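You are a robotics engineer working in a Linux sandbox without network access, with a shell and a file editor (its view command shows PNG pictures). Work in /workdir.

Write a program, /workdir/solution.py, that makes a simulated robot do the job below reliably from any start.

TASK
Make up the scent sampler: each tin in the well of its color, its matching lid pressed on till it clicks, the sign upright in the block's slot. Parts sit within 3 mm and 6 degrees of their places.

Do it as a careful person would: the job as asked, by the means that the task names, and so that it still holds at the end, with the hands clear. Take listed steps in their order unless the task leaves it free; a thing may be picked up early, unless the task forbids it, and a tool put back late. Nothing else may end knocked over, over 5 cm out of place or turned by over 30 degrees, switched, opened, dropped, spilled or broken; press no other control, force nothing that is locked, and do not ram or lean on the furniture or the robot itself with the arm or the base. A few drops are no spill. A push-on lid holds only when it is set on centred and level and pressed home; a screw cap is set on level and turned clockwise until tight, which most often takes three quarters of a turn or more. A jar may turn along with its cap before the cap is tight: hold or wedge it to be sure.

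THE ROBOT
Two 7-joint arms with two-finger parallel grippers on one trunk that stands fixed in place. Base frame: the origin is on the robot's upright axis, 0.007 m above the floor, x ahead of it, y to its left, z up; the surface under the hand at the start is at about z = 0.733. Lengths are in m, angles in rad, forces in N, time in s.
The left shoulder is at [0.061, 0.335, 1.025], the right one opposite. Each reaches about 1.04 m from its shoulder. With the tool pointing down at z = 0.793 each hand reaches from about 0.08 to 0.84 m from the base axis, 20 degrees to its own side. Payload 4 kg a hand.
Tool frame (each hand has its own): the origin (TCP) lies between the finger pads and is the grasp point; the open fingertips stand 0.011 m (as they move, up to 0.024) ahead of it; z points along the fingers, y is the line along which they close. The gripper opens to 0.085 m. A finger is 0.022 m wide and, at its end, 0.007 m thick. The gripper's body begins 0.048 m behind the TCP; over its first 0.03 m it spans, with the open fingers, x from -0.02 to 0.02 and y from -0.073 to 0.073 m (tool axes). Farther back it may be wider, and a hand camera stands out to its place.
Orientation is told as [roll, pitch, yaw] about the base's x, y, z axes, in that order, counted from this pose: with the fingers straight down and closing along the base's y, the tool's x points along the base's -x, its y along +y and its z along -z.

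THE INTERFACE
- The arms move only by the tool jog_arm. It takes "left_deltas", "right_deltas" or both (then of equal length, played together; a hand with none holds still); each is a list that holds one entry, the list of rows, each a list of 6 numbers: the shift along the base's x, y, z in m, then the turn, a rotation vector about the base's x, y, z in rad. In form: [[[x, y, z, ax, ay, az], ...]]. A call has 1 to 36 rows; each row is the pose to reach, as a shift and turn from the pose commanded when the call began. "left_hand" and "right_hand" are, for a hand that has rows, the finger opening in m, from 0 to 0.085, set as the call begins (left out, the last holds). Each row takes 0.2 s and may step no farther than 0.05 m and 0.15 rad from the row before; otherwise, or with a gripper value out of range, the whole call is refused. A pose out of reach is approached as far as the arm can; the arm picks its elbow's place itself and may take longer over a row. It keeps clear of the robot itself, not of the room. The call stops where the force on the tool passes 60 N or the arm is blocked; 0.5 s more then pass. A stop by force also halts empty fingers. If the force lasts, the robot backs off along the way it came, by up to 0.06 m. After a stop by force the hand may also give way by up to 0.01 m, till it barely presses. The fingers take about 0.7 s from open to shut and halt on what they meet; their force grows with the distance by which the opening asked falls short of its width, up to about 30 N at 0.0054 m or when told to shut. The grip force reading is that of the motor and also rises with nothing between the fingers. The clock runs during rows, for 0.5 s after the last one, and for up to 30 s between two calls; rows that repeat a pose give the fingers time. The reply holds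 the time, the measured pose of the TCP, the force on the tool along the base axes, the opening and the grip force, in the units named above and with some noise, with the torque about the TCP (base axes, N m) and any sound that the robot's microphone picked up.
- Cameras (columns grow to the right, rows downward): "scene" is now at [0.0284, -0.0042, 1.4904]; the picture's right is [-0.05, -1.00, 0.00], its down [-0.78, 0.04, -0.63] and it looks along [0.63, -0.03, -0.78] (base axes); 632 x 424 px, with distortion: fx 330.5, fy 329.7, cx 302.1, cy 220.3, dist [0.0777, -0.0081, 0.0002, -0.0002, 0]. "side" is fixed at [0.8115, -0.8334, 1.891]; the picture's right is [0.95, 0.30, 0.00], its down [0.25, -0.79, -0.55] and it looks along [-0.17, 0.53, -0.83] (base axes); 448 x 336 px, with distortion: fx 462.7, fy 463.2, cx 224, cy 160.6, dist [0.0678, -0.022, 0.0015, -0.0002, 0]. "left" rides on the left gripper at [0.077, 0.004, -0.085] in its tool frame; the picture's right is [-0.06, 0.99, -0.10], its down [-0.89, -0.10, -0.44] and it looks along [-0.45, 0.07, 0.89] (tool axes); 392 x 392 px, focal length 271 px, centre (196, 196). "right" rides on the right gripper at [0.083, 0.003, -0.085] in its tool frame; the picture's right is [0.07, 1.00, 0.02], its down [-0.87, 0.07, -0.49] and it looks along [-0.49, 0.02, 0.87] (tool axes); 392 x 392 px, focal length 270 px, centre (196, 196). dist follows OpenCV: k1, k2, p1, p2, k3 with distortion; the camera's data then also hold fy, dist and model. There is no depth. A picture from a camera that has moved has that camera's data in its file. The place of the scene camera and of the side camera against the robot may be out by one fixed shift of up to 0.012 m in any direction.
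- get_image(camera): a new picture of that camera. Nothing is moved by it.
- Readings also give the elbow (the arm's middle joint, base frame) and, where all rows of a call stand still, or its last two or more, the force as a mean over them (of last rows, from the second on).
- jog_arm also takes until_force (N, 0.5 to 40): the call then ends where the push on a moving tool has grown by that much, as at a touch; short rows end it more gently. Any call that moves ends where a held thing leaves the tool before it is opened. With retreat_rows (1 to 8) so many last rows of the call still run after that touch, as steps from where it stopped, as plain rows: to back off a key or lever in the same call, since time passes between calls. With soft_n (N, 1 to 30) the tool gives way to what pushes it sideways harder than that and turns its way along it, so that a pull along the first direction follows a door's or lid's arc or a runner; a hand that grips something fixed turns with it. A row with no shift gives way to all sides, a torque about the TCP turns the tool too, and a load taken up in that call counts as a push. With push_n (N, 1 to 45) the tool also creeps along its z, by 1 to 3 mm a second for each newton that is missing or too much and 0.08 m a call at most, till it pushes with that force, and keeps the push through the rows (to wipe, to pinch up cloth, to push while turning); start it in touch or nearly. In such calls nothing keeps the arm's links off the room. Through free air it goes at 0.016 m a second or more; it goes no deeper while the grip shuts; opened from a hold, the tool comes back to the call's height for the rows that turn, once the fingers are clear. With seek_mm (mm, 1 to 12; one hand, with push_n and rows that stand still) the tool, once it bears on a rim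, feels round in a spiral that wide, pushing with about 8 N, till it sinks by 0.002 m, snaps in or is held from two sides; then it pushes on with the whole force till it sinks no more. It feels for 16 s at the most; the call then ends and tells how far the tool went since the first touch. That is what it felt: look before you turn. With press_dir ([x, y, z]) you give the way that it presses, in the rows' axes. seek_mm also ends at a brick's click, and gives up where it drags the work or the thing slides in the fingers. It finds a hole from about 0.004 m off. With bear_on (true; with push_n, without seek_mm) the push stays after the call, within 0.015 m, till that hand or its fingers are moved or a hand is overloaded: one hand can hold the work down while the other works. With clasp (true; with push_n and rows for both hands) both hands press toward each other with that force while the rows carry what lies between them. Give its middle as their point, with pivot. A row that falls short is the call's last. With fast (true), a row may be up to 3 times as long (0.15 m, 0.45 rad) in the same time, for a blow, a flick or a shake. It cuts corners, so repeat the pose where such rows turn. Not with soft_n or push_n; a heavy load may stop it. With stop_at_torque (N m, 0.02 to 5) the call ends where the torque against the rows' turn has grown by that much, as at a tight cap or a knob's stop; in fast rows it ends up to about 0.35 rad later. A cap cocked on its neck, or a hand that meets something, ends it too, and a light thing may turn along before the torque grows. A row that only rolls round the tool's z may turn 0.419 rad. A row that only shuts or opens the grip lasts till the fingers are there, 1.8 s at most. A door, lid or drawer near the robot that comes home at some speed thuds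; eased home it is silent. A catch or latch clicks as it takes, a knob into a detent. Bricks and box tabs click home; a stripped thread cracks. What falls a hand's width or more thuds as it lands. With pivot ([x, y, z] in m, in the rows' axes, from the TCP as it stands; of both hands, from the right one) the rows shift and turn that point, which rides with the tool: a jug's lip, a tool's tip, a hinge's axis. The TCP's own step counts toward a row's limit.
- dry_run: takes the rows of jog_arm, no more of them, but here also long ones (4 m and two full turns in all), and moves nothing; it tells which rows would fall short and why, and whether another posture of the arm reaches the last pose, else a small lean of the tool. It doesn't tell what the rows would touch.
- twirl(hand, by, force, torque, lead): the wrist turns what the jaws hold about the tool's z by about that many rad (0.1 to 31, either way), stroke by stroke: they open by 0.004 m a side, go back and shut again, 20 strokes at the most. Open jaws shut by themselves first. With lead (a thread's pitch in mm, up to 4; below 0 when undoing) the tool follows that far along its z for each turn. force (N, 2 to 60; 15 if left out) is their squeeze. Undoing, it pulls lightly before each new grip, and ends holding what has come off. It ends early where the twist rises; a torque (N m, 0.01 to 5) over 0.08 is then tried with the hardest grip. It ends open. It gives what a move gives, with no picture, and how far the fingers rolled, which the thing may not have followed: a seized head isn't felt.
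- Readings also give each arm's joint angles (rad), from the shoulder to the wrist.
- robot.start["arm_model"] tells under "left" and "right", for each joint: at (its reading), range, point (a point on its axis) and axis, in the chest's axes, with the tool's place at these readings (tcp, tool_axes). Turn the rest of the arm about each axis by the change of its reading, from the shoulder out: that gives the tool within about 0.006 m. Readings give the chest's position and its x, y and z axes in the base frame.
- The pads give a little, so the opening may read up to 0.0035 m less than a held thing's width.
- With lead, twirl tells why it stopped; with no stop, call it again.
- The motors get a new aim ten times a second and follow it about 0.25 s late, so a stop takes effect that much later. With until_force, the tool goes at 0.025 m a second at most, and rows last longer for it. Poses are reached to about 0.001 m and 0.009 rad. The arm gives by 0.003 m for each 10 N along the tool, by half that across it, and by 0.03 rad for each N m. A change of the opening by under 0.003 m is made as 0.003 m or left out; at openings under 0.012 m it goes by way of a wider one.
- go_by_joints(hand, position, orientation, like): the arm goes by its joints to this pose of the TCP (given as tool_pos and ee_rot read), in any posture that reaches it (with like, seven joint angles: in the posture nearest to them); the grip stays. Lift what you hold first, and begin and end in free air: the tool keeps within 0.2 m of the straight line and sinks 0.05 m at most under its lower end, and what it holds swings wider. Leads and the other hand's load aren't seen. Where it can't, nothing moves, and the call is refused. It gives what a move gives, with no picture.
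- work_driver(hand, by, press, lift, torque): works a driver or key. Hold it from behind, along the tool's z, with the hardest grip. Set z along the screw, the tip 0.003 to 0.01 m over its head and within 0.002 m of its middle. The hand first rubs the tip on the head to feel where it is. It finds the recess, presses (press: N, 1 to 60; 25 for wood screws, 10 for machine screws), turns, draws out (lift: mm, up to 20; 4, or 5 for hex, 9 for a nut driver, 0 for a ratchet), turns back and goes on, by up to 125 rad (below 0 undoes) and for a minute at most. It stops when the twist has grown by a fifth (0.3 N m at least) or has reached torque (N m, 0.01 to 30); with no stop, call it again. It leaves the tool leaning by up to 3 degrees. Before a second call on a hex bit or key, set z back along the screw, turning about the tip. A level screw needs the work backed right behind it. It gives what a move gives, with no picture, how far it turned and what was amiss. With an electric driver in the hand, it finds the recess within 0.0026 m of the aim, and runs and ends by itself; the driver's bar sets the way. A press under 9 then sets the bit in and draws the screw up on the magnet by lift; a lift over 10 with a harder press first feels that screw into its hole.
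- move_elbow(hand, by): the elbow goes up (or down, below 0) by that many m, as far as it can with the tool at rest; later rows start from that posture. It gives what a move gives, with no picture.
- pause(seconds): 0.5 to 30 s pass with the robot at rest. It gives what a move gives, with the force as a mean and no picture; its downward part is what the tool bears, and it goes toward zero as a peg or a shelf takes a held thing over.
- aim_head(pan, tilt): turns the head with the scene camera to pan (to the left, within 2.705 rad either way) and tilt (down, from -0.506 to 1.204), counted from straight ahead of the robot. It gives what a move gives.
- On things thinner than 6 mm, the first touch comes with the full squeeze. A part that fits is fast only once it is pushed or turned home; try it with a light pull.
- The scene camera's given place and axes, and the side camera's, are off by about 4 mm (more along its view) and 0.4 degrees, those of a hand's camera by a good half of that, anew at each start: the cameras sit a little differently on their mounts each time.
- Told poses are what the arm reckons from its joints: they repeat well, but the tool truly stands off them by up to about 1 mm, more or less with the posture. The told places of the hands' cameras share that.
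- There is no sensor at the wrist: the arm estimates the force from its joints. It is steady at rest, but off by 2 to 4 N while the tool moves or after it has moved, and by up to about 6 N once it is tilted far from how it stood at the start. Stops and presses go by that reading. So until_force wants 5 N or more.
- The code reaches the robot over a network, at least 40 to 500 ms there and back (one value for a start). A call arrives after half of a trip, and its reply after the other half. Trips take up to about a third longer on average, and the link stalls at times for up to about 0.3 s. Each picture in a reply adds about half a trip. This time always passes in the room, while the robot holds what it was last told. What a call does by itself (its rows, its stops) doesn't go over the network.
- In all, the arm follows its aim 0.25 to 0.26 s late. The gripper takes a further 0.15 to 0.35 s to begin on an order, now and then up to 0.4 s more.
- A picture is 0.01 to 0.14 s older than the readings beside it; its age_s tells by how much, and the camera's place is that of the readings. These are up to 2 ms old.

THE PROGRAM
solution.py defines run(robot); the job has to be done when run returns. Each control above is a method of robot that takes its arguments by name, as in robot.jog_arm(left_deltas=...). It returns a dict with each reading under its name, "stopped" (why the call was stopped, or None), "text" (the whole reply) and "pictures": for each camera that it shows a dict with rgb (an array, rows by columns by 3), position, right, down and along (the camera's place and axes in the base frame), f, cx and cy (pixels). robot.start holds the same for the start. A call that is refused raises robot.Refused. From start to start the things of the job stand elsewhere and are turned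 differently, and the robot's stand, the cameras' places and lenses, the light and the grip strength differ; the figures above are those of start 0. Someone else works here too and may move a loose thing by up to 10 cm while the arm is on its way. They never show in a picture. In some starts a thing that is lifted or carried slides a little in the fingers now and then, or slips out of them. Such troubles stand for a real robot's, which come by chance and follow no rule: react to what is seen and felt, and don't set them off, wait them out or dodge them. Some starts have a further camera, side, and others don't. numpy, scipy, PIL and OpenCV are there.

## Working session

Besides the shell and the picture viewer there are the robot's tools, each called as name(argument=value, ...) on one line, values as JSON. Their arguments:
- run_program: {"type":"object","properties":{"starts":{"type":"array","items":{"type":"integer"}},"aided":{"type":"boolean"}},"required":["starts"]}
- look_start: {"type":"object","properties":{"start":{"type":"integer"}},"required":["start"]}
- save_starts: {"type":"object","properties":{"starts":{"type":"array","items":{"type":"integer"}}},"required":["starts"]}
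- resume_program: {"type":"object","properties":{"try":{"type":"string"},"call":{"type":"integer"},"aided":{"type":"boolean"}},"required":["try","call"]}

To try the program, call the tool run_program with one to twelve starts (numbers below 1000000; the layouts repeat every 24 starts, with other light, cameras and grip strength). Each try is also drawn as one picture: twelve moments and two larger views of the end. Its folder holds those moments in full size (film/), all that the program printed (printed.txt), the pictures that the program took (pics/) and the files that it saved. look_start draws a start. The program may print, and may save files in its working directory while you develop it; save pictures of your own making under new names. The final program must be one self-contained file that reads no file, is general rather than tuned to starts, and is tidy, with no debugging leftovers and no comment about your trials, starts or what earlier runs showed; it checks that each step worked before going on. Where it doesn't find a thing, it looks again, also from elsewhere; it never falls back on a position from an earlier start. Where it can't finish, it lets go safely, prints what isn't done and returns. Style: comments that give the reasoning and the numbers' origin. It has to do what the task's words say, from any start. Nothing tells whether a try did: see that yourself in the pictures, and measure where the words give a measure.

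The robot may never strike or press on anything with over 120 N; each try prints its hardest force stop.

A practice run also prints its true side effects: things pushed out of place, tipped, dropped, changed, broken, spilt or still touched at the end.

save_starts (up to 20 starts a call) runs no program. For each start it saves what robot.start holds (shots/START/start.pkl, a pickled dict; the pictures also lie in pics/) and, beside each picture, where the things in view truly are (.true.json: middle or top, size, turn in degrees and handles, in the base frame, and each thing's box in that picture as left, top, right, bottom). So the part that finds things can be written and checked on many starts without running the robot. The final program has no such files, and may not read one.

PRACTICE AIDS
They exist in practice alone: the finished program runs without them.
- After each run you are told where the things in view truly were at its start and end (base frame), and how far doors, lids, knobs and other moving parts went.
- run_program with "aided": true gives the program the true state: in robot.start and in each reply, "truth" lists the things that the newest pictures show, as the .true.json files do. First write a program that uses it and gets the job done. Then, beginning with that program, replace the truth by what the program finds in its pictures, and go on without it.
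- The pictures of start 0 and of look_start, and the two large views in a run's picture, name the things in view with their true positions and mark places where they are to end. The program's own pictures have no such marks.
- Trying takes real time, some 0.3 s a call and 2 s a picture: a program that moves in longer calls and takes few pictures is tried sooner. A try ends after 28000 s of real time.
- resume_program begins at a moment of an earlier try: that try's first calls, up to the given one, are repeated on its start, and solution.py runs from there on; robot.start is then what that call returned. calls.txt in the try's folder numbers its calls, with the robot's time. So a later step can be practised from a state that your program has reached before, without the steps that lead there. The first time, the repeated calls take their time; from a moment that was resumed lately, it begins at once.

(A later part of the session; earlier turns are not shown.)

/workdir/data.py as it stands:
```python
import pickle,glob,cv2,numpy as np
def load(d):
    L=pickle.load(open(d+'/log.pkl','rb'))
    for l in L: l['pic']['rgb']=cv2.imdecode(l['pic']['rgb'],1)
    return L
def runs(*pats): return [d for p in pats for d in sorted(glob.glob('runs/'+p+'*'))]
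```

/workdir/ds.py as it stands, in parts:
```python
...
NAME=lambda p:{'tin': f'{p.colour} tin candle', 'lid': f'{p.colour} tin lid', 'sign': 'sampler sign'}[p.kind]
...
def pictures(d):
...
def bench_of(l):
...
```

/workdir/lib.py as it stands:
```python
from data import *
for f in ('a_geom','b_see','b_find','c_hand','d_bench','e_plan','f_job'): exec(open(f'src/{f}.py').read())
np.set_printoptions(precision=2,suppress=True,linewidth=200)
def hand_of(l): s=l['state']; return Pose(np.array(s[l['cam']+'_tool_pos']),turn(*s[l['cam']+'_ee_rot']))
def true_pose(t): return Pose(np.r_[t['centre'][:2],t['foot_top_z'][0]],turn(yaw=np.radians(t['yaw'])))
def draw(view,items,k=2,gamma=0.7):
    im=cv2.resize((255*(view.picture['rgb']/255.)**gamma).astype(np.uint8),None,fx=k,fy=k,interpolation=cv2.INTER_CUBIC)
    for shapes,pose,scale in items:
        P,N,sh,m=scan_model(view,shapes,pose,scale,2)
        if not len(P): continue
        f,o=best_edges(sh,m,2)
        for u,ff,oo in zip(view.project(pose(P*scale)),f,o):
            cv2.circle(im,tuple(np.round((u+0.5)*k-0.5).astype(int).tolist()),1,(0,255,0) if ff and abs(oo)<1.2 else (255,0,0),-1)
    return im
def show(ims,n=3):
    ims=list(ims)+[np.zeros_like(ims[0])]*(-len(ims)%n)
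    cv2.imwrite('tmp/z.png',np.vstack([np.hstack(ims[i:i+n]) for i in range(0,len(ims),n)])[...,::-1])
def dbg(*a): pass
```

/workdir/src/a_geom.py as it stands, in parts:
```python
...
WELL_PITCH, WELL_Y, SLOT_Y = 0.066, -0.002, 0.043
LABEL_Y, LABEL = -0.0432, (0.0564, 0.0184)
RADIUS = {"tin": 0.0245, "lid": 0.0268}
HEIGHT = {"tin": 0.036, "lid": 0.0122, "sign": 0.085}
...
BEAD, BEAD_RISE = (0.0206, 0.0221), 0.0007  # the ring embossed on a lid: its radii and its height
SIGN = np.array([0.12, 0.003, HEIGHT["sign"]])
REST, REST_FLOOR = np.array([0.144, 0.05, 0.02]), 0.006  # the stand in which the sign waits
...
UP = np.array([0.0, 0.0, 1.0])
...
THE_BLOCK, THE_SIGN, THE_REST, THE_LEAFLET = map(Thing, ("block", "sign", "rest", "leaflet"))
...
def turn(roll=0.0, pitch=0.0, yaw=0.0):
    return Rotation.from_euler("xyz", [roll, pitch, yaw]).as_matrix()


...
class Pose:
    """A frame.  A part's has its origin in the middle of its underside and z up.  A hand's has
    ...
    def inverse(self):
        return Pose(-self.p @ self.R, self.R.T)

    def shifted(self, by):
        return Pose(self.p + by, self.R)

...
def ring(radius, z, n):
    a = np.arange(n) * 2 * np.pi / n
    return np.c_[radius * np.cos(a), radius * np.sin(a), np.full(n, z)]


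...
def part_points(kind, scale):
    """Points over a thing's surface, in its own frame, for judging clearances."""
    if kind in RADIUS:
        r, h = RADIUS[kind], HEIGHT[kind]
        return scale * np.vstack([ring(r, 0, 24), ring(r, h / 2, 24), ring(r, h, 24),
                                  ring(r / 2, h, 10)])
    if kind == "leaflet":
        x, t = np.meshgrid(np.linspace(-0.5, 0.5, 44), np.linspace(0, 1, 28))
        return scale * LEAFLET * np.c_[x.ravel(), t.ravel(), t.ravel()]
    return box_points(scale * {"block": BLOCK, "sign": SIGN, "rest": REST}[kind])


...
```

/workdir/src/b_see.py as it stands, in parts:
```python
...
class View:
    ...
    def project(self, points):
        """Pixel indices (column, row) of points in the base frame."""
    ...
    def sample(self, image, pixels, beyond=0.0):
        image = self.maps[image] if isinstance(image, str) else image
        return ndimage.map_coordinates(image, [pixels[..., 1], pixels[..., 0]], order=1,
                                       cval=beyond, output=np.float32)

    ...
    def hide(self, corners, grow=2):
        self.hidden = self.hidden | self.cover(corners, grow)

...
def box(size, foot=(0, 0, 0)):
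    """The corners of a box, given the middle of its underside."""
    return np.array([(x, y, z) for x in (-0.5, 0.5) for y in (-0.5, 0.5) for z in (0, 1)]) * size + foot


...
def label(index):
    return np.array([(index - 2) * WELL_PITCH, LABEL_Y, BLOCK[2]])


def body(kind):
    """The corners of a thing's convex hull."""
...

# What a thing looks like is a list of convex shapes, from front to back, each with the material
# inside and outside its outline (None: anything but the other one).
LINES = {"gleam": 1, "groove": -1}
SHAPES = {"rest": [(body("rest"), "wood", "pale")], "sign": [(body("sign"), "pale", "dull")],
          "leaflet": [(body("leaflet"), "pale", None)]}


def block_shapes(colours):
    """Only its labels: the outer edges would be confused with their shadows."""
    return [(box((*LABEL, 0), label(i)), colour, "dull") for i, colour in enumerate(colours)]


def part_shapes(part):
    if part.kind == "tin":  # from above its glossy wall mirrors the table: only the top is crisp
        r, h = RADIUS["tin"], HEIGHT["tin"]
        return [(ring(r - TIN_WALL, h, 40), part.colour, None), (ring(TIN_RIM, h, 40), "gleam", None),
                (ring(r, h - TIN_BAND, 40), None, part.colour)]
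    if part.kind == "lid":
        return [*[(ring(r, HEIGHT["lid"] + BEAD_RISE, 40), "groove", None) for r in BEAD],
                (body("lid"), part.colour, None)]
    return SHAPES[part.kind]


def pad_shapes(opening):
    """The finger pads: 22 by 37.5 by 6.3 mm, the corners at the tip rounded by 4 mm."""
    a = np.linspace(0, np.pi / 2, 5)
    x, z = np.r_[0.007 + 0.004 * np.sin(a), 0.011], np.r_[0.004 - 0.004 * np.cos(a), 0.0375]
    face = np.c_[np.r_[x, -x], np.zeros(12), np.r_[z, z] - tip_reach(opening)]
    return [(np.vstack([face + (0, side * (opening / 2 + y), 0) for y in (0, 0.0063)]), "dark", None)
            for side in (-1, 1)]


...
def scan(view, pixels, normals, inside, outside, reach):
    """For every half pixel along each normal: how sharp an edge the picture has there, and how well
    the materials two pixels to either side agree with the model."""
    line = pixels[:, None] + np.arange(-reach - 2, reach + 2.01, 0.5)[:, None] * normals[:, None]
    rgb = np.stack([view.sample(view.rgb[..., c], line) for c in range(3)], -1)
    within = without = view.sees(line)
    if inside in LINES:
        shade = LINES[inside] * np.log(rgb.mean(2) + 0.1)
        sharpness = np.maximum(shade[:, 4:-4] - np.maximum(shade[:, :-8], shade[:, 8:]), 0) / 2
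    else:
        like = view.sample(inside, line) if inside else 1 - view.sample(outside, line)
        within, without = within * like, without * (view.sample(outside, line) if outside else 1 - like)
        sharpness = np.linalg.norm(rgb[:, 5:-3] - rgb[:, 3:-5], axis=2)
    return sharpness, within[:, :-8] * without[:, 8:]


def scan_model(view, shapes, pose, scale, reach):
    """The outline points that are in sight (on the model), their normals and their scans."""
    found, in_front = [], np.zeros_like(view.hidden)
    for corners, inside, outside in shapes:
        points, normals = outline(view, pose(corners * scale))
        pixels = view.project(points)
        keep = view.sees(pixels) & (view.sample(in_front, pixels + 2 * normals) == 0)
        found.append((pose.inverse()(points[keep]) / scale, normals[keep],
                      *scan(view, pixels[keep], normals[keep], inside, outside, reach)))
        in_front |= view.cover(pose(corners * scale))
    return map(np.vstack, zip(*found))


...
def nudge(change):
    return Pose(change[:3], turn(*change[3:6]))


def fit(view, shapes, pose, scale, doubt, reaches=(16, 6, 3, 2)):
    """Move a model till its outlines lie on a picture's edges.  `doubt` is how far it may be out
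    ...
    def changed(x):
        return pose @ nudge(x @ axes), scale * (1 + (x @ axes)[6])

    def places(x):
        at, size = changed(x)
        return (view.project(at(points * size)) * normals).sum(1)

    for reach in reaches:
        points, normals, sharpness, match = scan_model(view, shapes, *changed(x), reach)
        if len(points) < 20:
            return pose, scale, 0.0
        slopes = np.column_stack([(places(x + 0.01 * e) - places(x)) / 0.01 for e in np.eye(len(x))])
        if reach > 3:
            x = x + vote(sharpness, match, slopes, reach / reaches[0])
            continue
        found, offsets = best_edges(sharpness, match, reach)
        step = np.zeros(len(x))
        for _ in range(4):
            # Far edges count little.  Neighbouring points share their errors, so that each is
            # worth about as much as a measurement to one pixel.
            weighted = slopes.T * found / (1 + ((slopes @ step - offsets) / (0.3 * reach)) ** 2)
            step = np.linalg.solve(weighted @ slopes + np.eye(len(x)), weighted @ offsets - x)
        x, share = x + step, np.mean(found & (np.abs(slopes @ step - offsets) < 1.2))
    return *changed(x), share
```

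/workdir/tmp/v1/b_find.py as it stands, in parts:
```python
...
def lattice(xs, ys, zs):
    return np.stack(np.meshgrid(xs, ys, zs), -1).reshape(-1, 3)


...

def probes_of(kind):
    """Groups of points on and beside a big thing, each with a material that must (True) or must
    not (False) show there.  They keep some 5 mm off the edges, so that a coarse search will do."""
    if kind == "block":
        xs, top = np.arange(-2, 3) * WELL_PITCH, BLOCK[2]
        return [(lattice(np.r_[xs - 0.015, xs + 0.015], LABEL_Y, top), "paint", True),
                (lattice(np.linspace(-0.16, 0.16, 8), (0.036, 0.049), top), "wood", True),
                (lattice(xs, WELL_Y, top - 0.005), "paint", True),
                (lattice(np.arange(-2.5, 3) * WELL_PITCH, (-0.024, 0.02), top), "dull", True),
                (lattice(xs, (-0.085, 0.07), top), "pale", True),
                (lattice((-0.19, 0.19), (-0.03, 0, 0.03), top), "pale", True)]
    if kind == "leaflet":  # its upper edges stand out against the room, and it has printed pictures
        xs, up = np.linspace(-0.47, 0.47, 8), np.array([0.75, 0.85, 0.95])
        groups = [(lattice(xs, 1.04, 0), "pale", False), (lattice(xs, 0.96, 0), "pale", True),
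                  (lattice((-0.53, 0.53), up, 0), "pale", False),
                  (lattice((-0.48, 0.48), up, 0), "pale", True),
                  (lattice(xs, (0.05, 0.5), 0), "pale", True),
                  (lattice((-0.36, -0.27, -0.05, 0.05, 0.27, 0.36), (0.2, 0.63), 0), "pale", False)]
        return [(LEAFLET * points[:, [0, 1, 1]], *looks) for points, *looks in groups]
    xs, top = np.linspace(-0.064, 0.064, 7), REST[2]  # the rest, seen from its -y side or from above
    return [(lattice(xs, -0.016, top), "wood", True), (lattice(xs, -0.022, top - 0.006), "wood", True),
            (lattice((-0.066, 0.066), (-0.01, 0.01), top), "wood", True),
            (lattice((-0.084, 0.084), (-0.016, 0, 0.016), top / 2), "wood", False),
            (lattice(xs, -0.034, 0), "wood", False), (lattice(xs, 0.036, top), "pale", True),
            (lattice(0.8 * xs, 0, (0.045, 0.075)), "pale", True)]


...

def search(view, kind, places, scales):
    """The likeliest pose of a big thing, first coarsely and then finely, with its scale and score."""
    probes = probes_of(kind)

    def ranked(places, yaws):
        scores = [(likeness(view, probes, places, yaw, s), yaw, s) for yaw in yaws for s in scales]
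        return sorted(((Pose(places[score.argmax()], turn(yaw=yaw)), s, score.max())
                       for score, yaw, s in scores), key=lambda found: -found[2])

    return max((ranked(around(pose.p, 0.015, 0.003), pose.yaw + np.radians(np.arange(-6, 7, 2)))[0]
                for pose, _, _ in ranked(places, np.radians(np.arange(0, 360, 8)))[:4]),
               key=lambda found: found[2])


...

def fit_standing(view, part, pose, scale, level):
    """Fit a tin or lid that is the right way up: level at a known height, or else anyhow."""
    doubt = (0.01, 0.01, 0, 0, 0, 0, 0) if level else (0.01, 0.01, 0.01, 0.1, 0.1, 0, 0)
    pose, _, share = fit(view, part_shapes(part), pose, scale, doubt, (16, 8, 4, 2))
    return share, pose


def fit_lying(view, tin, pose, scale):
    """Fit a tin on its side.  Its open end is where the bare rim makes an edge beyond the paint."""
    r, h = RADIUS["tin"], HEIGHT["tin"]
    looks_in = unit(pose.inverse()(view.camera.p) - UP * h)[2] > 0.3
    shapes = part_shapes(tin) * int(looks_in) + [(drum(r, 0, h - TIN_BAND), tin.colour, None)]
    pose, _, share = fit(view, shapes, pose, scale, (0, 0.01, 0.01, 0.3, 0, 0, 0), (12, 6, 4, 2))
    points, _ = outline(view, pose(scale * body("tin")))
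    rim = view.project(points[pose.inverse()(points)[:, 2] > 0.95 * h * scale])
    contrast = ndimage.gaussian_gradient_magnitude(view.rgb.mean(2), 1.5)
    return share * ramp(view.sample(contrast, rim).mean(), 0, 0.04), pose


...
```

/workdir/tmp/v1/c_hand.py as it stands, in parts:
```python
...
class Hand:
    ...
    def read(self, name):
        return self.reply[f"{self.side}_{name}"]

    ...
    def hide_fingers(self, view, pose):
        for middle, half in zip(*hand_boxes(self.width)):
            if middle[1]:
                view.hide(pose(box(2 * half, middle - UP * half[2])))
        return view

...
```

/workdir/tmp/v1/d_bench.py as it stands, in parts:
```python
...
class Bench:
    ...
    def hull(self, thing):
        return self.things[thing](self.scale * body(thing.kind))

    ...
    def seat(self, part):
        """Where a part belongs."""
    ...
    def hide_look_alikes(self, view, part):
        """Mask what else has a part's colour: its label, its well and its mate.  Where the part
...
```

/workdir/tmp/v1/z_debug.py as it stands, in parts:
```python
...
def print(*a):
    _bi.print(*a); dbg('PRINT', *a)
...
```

View /workdir/tmp/z.png

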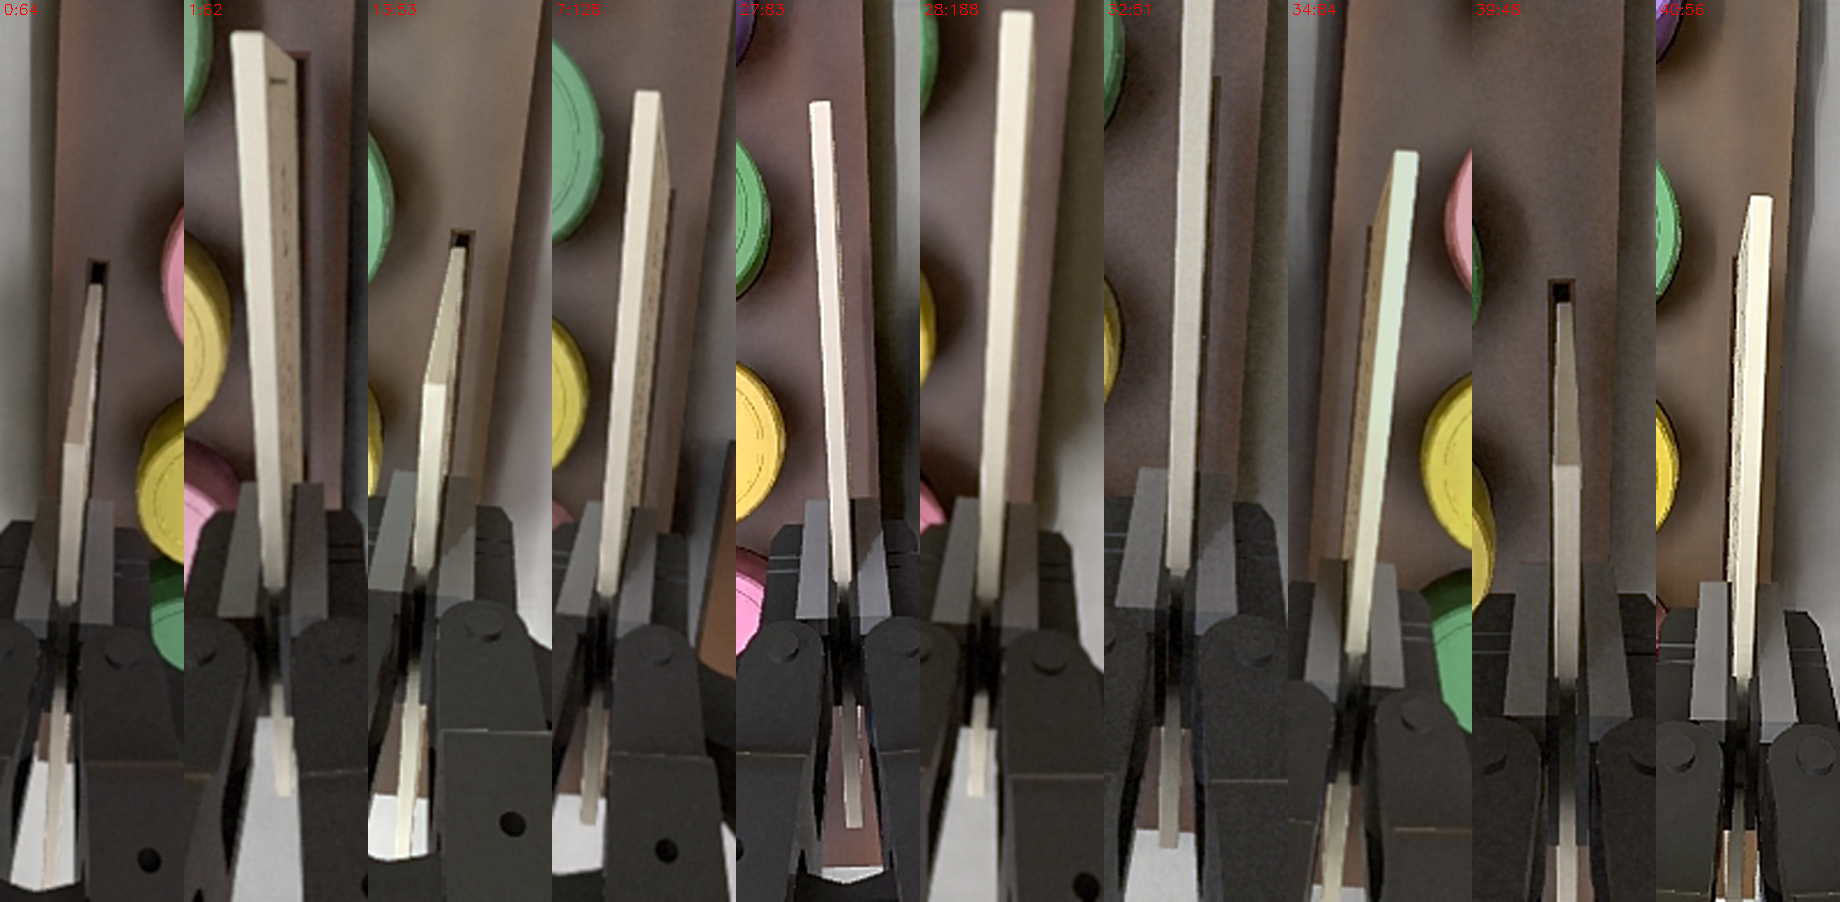

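```bash
cd /workdir && cat > ed.py <<'E'
def sub(f,a,b,n=1):
    s=open('/workdir/src/'+f+'.py').read()
    assert s.count(a)>=1,(f,a[:60])
    open('/workdir/src/'+f+'.py','w').write(s.replace(a,b,n))
def span(f,a,z,b):
    """replace from the start of a up to (not including) z"""
    s=open('/workdir/src/'+f+'.py').read(); i=s.index(a); j=s.index(z,i+1) if z else len(s)
    open('/workdir/src/'+f+'.py','w').write(s[:i]+b+s[j:])
E
python3 - <<'E'
from ed import *
span('b_see','# What a thing looks like','def part_shapes','''# What a thing looks like is a list of convex shapes, from front to back, each with the material
# inside and outside its outline (None: anything but the other one).  Some outlines need no material:
# a "gleam" or a "groove" is a thin bright or dark line, and "light" is brighter than its background.
REST_SHAPES = [(body("rest"), "wood", "pale")]
LEAFLET_SHAPES = [(body("leaflet"), "pale", None)]
SIGN_TOP = [(box(SIGN * (1, 1, 0), SIGN * UP), "light", None)]
SIGN_END = [(box((0.001, SIGN[1], 0), (0.0005 - SIGN[0] / 2, 0, SIGN[2])), "light", None)]


def block_shapes(colours):
    """Only its labels: the outer edges would be confused with their shadows."""
    return [(box((*LABEL, 0), label(i)), colour, None) for i, colour in enumerate(colours)]


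''')
span('b_see','    if part.kind == "lid":\n        return [*[','def pad_shapes','''    return [*[(ring(r, HEIGHT["lid"] + BEAD_RISE, 40), "groove", None) for r in BEAD],
            (body("lid"), part.colour, None)]


''')
span('b_see','    if inside in LINES:','    else:\n        like','''    shade = np.log(rgb.mean(2) + 0.1) * (-0.5 if inside == "groove" else 0.5)
    if inside in ("gleam", "groove"):
        sharpness = np.maximum(shade[:, 4:-4] - np.maximum(shade[:, :-8], shade[:, 8:]), 0)
    elif inside == "light":
        sharpness = np.maximum((rgb[:, 3:-5] - rgb[:, 5:-3]).mean(2), 0)
''')
sub('b_see','''    """The outline points that are in sight (on the model), their normals and their scans."""
    found, in_front = [], np.zeros_like(view.hidden)
''','''    """The outline points that are in sight (on the model), their normals and their scans, and how
    many points there are in all."""
    found, total, in_front = [], 0, np.zeros_like(view.hidden)
''')
sub('b_see','''    return map(np.vstack, zip(*found))''','''        total += len(points)
    return *map(np.vstack, zip(*found)), total''')
sub('b_see','''points, normals, sharpness, match = scan_model(view, shapes, *changed(x), reach)
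        if len(points) < 20:''','''points, normals, sharpness, match, total = scan_model(view, shapes, *changed(x), reach)
        if len(points) <= total / 8:''')
sub('b_see','''        x, share = x + step''','''        x, share = x + step''')

# finding
sub('b_find','def probes_of(kind):','def probes_of(kind, wells):')
span('b_find','        return [(lattice(np.r_[xs - 0.015','    if kind == "leaflet"','''        return [(lattice(np.linspace(-0.16, 0.16, 8), (0.036, 0.049), top), "wood", True),
                (lattice(xs, WELL_Y, top - 0.005), "paint", True),
                *[(lattice((x - 0.015, x + 0.015), LABEL_Y, top), colour, True)
                  for x, colour in zip(xs, wells)],
                (lattice(np.arange(-2.5, 3) * WELL_PITCH, (-0.024, 0.02), top), "dull", True),
                (lattice(xs, (-0.085, 0.07), top), "pale", True),
                (lattice((-0.19, 0.19), (-0.03, 0, 0.03), top), "pale", True)]
''')
sub('b_find','def search(view, kind, places, scales):','def search(view, probes, places, scales):')
sub('b_find','''    probes = probes_of(kind)

''','')
span('b_find','def fit_standing','def fit_lying','''def fit_standing(view, part, pose, scale, doubt):
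    """Fit a tin or lid that is the right way up: the matched share, nil where the top has another
    colour, and the pose."""
    pose, _, share = fit(view, part_shapes(part), pose, scale, doubt)
    top = view.project(pose(scale * ring(0.012, HEIGHT[part.kind], 12)))
    return share * (view.sample(part.colour, top).mean() > 0.4), pose


def fit_sign(view, pose, scale, along, across):
    """Seen from above, the sign is a bright strip on dark wood: its sides place it across, then its
    -x end places it along, if that is in sight.  None where there is no such strip."""
    pose, _, share = fit(view, SIGN_TOP, pose, scale, (0, across, 0, 0, 0, 0.01, 0), (30, 6, 3, 2))
    moved, _, end = fit(view, SIGN_END, pose, scale, (along, 0, 0, 0, 0, 0, 0))
    dbg("SIGN", share, end)
    return None if share < 0.4 else moved if end > 0.3 else pose


''')
E
cat > t_app.py <<'E'
import sys
from ds import *
from multiprocessing import Pool
def one(d):
    rng=np.random.default_rng(1); R=[]; seen=Counter()
    for i,l,h,pose,mk in pictures(d):
        tag='app' if 'look<look<approach' in l['tag'] else 'inp' if 'in_place' in l['tag'] else None
        if not tag: continue
        b=bench_of(l); p=min([p for p in b.things if p.kind in RADIUS],key=lambda p:np.linalg.norm((b.things[p].p-pose.p)))
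        seen[p,tag]+=1
        if l['T'][NAME(p)]['tilt']>3 or seen[p,tag]>1 or np.linalg.norm((b.things[p].p-pose.p)[:2])>0.02: continue
        true=b.things[p]; v=h.hide_fingers(mk(),pose); b.hide_look_alikes(v,p)
        dz=0.002*(true.p[2]>b.table+.005)
        sh,q=fit_standing(v,p,true.shifted(np.r_[rng.normal(size=2)*.003,0]),b.scale,(.005,.005,dz,0,0,0,0))
        s2,_=fit_standing(v,p,true.shifted((0.02,0.01,0)),b.scale,(.005,.005,dz,0,0,0,0))
        s3,q3=fit_standing(v,p,true.shifted((0,0,-.012)),b.scale,(.005,.005,dz,0,0,0,0))
        R.append((f'{d[5:]}:{i}',str(p),p.kind+str(dz),sh,(q.p-true.p)@pose.R*1e3,s2,s3,(q3.p-true.p)[2]*1e3))
    return R
if __name__=='__main__':
    R=sum(Pool(2).map(one,runs('009','01')),[])
    for k in sorted({x[2] for x in R}):
        r=[x for x in R if x[2]==k]; E=np.array([x[4] for x in r])
        print(k,len(r),'share',np.percentile([x[3] for x in r],[0,5,50]),'err',E.mean(0),E.std(0),np.abs(E).max(0),'neg',np.percentile([x[5] for x in r],[50,95,100]),'high',np.percentile([x[6] for x in r],[50,95,100]),np.percentile([x[7] for x in r],[0,50,100]))
E
export OMP_NUM_THREADS=1; sed -i 's/P,N,sh,m=scan_model/P,N,sh,m,_=scan_model/' lib.py; time python3 t_app.py
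```

```text
lid0.0 50 share [0.57 0.59 0.69] err [-0.48 -0.09 -0.01] [0.57 0.56 0.05] [2.16 1.28 0.24] neg [0.06 0.15 0.17] high [0.31 0.38 0.4 ] [-12. -12. -12.]
lid0.002 48 share [0.41 0.48 0.64] err [-0.79 -0.17  0.56] [0.66 0.68 0.67] [2.57 2.04 3.01] neg [0.09 0.2  0.22] high [0.61 0.72 0.82] [-11.73  -2.16   0.11]
tin0.0 50 share [0.51 0.65 0.83] err [ 0.14 -0.12 -0.  ] [0.52 0.63 0.09] [1.39 1.45 0.35] neg [0.03 0.1  0.12] high [0.39 0.45 0.48] [-12. -12. -12.]
tin0.002 51 share [0.65 0.66 0.8 ] err [ 0.42 -0.05 -0.67] [0.47 0.62 0.81] [2.   1.44 2.26] neg [0.04 0.07 0.08] high [0.79 0.88 0.89] [-2.89 -1.45  0.09]
real	0m12.610s
user	0m23.445s
sys	0m0.610s
```

```bash
cd /workdir && export OMP_NUM_THREADS=1 && cat > t_sg.py <<'E'
from ds import *
import lib
out=[]
lib.dbg=lambda *a: out.append(np.round(a[1:],2))
ims=[];rng=np.random.default_rng(0)
for d in runs('009','010'):
    n=Counter()
    for i,l,h,pose,mk in pictures(d):
        t=l['T']['sampler sign']; b=bench_of(l); true=true_pose(t)
        if np.linalg.norm((true.p-pose.p)[:2])>0.032 or pose.p[2]<b.table+.1: continue
        tag=l['tag'].split('<')[-1]; n[tag]+=1
        if tag not in('seat','approach','in_place') or n[tag]>2: continue
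        if np.cos(true.yaw-pose.yaw)<0: true=true@Pose(np.zeros(3),turn(yaw=np.pi))
        v=h.hide_fingers(mk(),pose); out.clear(); s=''
        if tag=='approach':
            v.hide(b.hull(THE_BLOCK))
            r0=Pose(np.r_[true.p[:2],b.table],true.R)
            r,_,sh=fit(v,REST_SHAPES,r0@nudge(np.r_[rng.normal(size=2)*.004,0,0,0,rng.normal()*.07]),b.scale,(.006,.006,0,0,0,.1,0),(24,8,3,2))
            s=f'rest {(r0.inverse()@r).p[:2]*1e3} {np.degrees((r0.inverse()@r).yaw):.1f} {sh:.2f}'
            q=fit_sign(v,r.shifted(UP*REST_FLOOR*b.scale),b.scale,.002,.003)
        elif tag=='seat': q=fit_sign(v,true@Pose(np.array([rng.choice([-.003,.003]),.0005,0])),b.scale,.003,.001)
        else:
            true=Pose(b.seat(THE_SIGN).p,true.R); q=fit_sign(v,true,b.scale,.002,.007)
        print(d[5:],i,tag,t['tilt'],q and (true.inverse()@q).p[:2]*1e3,q and round(np.degrees((true.inverse()@q).yaw),1),*out,s)
E
python3 t_sg.py | sort -k3,3 -s
```

```text
009_start0 63 approach 0 [-0.11  0.41] 0.1 [0.91 0.5 ] rest [0.37 0.01] -0.2 0.75
009_start1 58 approach 0 [-0.31 -0.51] -0.4 [0.96 0.62] rest [-0.41 -0.45] -0.2 0.44
009_start1 59 approach 0 [-0.39 -0.43] -0.4 [1.   0.67] rest [-0.68 -0.2 ] -0.3 0.35
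009_start13 51 approach 0 [ 0.98 -0.5 ] 0.2 [0.88 0.58] rest [ 1.48 -0.3 ] -0.3 0.98
009_start13 52 approach 0 [ 1.02 -0.22] 0.3 [0.88 0.67] rest [ 1.65 -0.11] -0.3 0.99
009_start7 126 approach 0 [-0.48  0.65] 0.0 [0.87 0.71] rest [-0.74  0.73] 0.0 0.70
009_start7 127 approach 0 [-0.57  0.43] 0.0 [0.86 0.62] rest [-0.8   0.53] 0.0 0.71
010_start27 81 approach 0 [ 0.42 -0.34] 0.1 [0.95 0.71] rest [ 0.43 -0.32] 0.2 0.68
010_start27 82 approach 0 [ 0.3  -0.58] 0.2 [0.98 0.83] rest [ 0.39 -0.62] 0.2 0.71
010_start28 186 approach 0 [ 0.37 -0.39] 0.3 [0.84 0.67] rest [ 0.85 -0.26] 0.5 0.66
010_start28 187 approach 0 [-0.   -0.54] 0.2 [0.87 0.67] rest [ 0.52 -0.21] 0.5 0.67
010_start32 49 approach 0 [0.75 0.25] 0.5 [0.9  0.75] rest [0.77 0.45] 0.6 0.68
010_start32 50 approach 0 [0.94 0.7 ] 0.5 [0.89 0.75] rest [0.95 0.95] 0.6 0.83
010_start34 82 approach 0 [1.23 0.12] 0.2 [0.89 0.58] rest [1.41 0.05] 0.0 0.81
010_start34 83 approach 0 [ 1.07 -0.08] 0.1 [0.91 0.58] rest [ 1.18 -0.12] -0.0 0.94
010_start39 46 approach 0 [-0.21  0.2 ] 0.0 [0.92 0.75] rest [-0.42  0.24] 0.3 0.69
010_start39 47 approach 0 [-0.22  0.08] 0.0 [0.82 0.79] rest [-0.25  0.2 ] 0.3 0.68
010_start40 54 approach 0 [ 1.05 -0.16] -0.6 [0.94 0.96] rest [1.28 0.18] -0.4 0.95
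010_start40 55 approach 0 [ 1.05 -0.31] -0.6 [0.96 0.88] rest [1.17 0.03] -0.4 0.95
009_start0 65 in_place 6 [-0.99  9.31] -0.3 [0.97 0.67] 
009_start0 67 in_place 0 [-0.51  0.61] -0.4 [0.98 0.67] 
009_start1 63 in_place 0 [-1.36 -0.2 ] 0.0 [0.98 0.71] 
009_start13 54 in_place 6 [-1.96  0.54] 0.3 [0.98 0.62] 
009_start7 129 in_place 7 [-1.47 -9.48] 0.4 [0.97 0.71] 
009_start7 131 in_place 0 [ 1.43 -1.  ] 0.2 [0.98 0.67] 
010_start27 84 in_place 0 [1.14 0.4 ] -0.2 [0.97 0.96] 
010_start28 199 in_place 9 [  3.5  -10.86] 0.4 [0.94 0.62] 
010_start28 201 in_place 6 [-0.    0.37] 0.1 [0.93 0.12] 
010_start32 55 in_place 0 [0.18 0.4 ] 0.4 [0.99 0.67] 
010_start34 85 in_place 0 [ 0.62 -1.1 ] 0.4 [0.99 0.62] 
010_start39 49 in_place 0 [-1.06  0.72] -0.3 [0.96 0.75] 
010_start40 57 in_place 6 [ 2.27 -8.3 ] -0.6 [0.95 0.96] 
010_start40 59 in_place 6 [-0.97 -8.77] -0.3 [0.91 0.96] 
009_start0 64 seat 0 [0.37 2.39] 1.2 [0.72 0.42] 
009_start1 62 seat 0 [-3.    0.57] -0.6 [0.93 0.  ] 
009_start13 53 seat 0 [-0.42  0.13] 0.4 [0.65 0.79] 
009_start7 128 seat 2 [-0.22 -1.15] -0.4 [0.93 0.62] 
010_start27 83 seat 0 [ 0.91 -0.22] -0.2 [0.96 0.92] 
010_start28 188 seat 0 [-0.14 -0.54] -0.0 [0.97 0.62] 
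010_start28 189 seat 0 [-3.   -0.41] -0.4 [0.99 0.  ] 
010_start32 51 seat 0 [-3.   -0.35] 0.4 [0.99 0.  ] 
010_start32 52 seat 0 [3.   0.53] 0.3 [0.98 0.  ] 
010_start34 84 seat 0 [ 1.01 -0.4 ] 0.3 [0.9  0.67] 
010_start39 48 seat 0 None None [0.   0.38] 
010_start40 56 seat 1 [ 1.21 -0.84] -0.4 [0.88 1.  ] 
```

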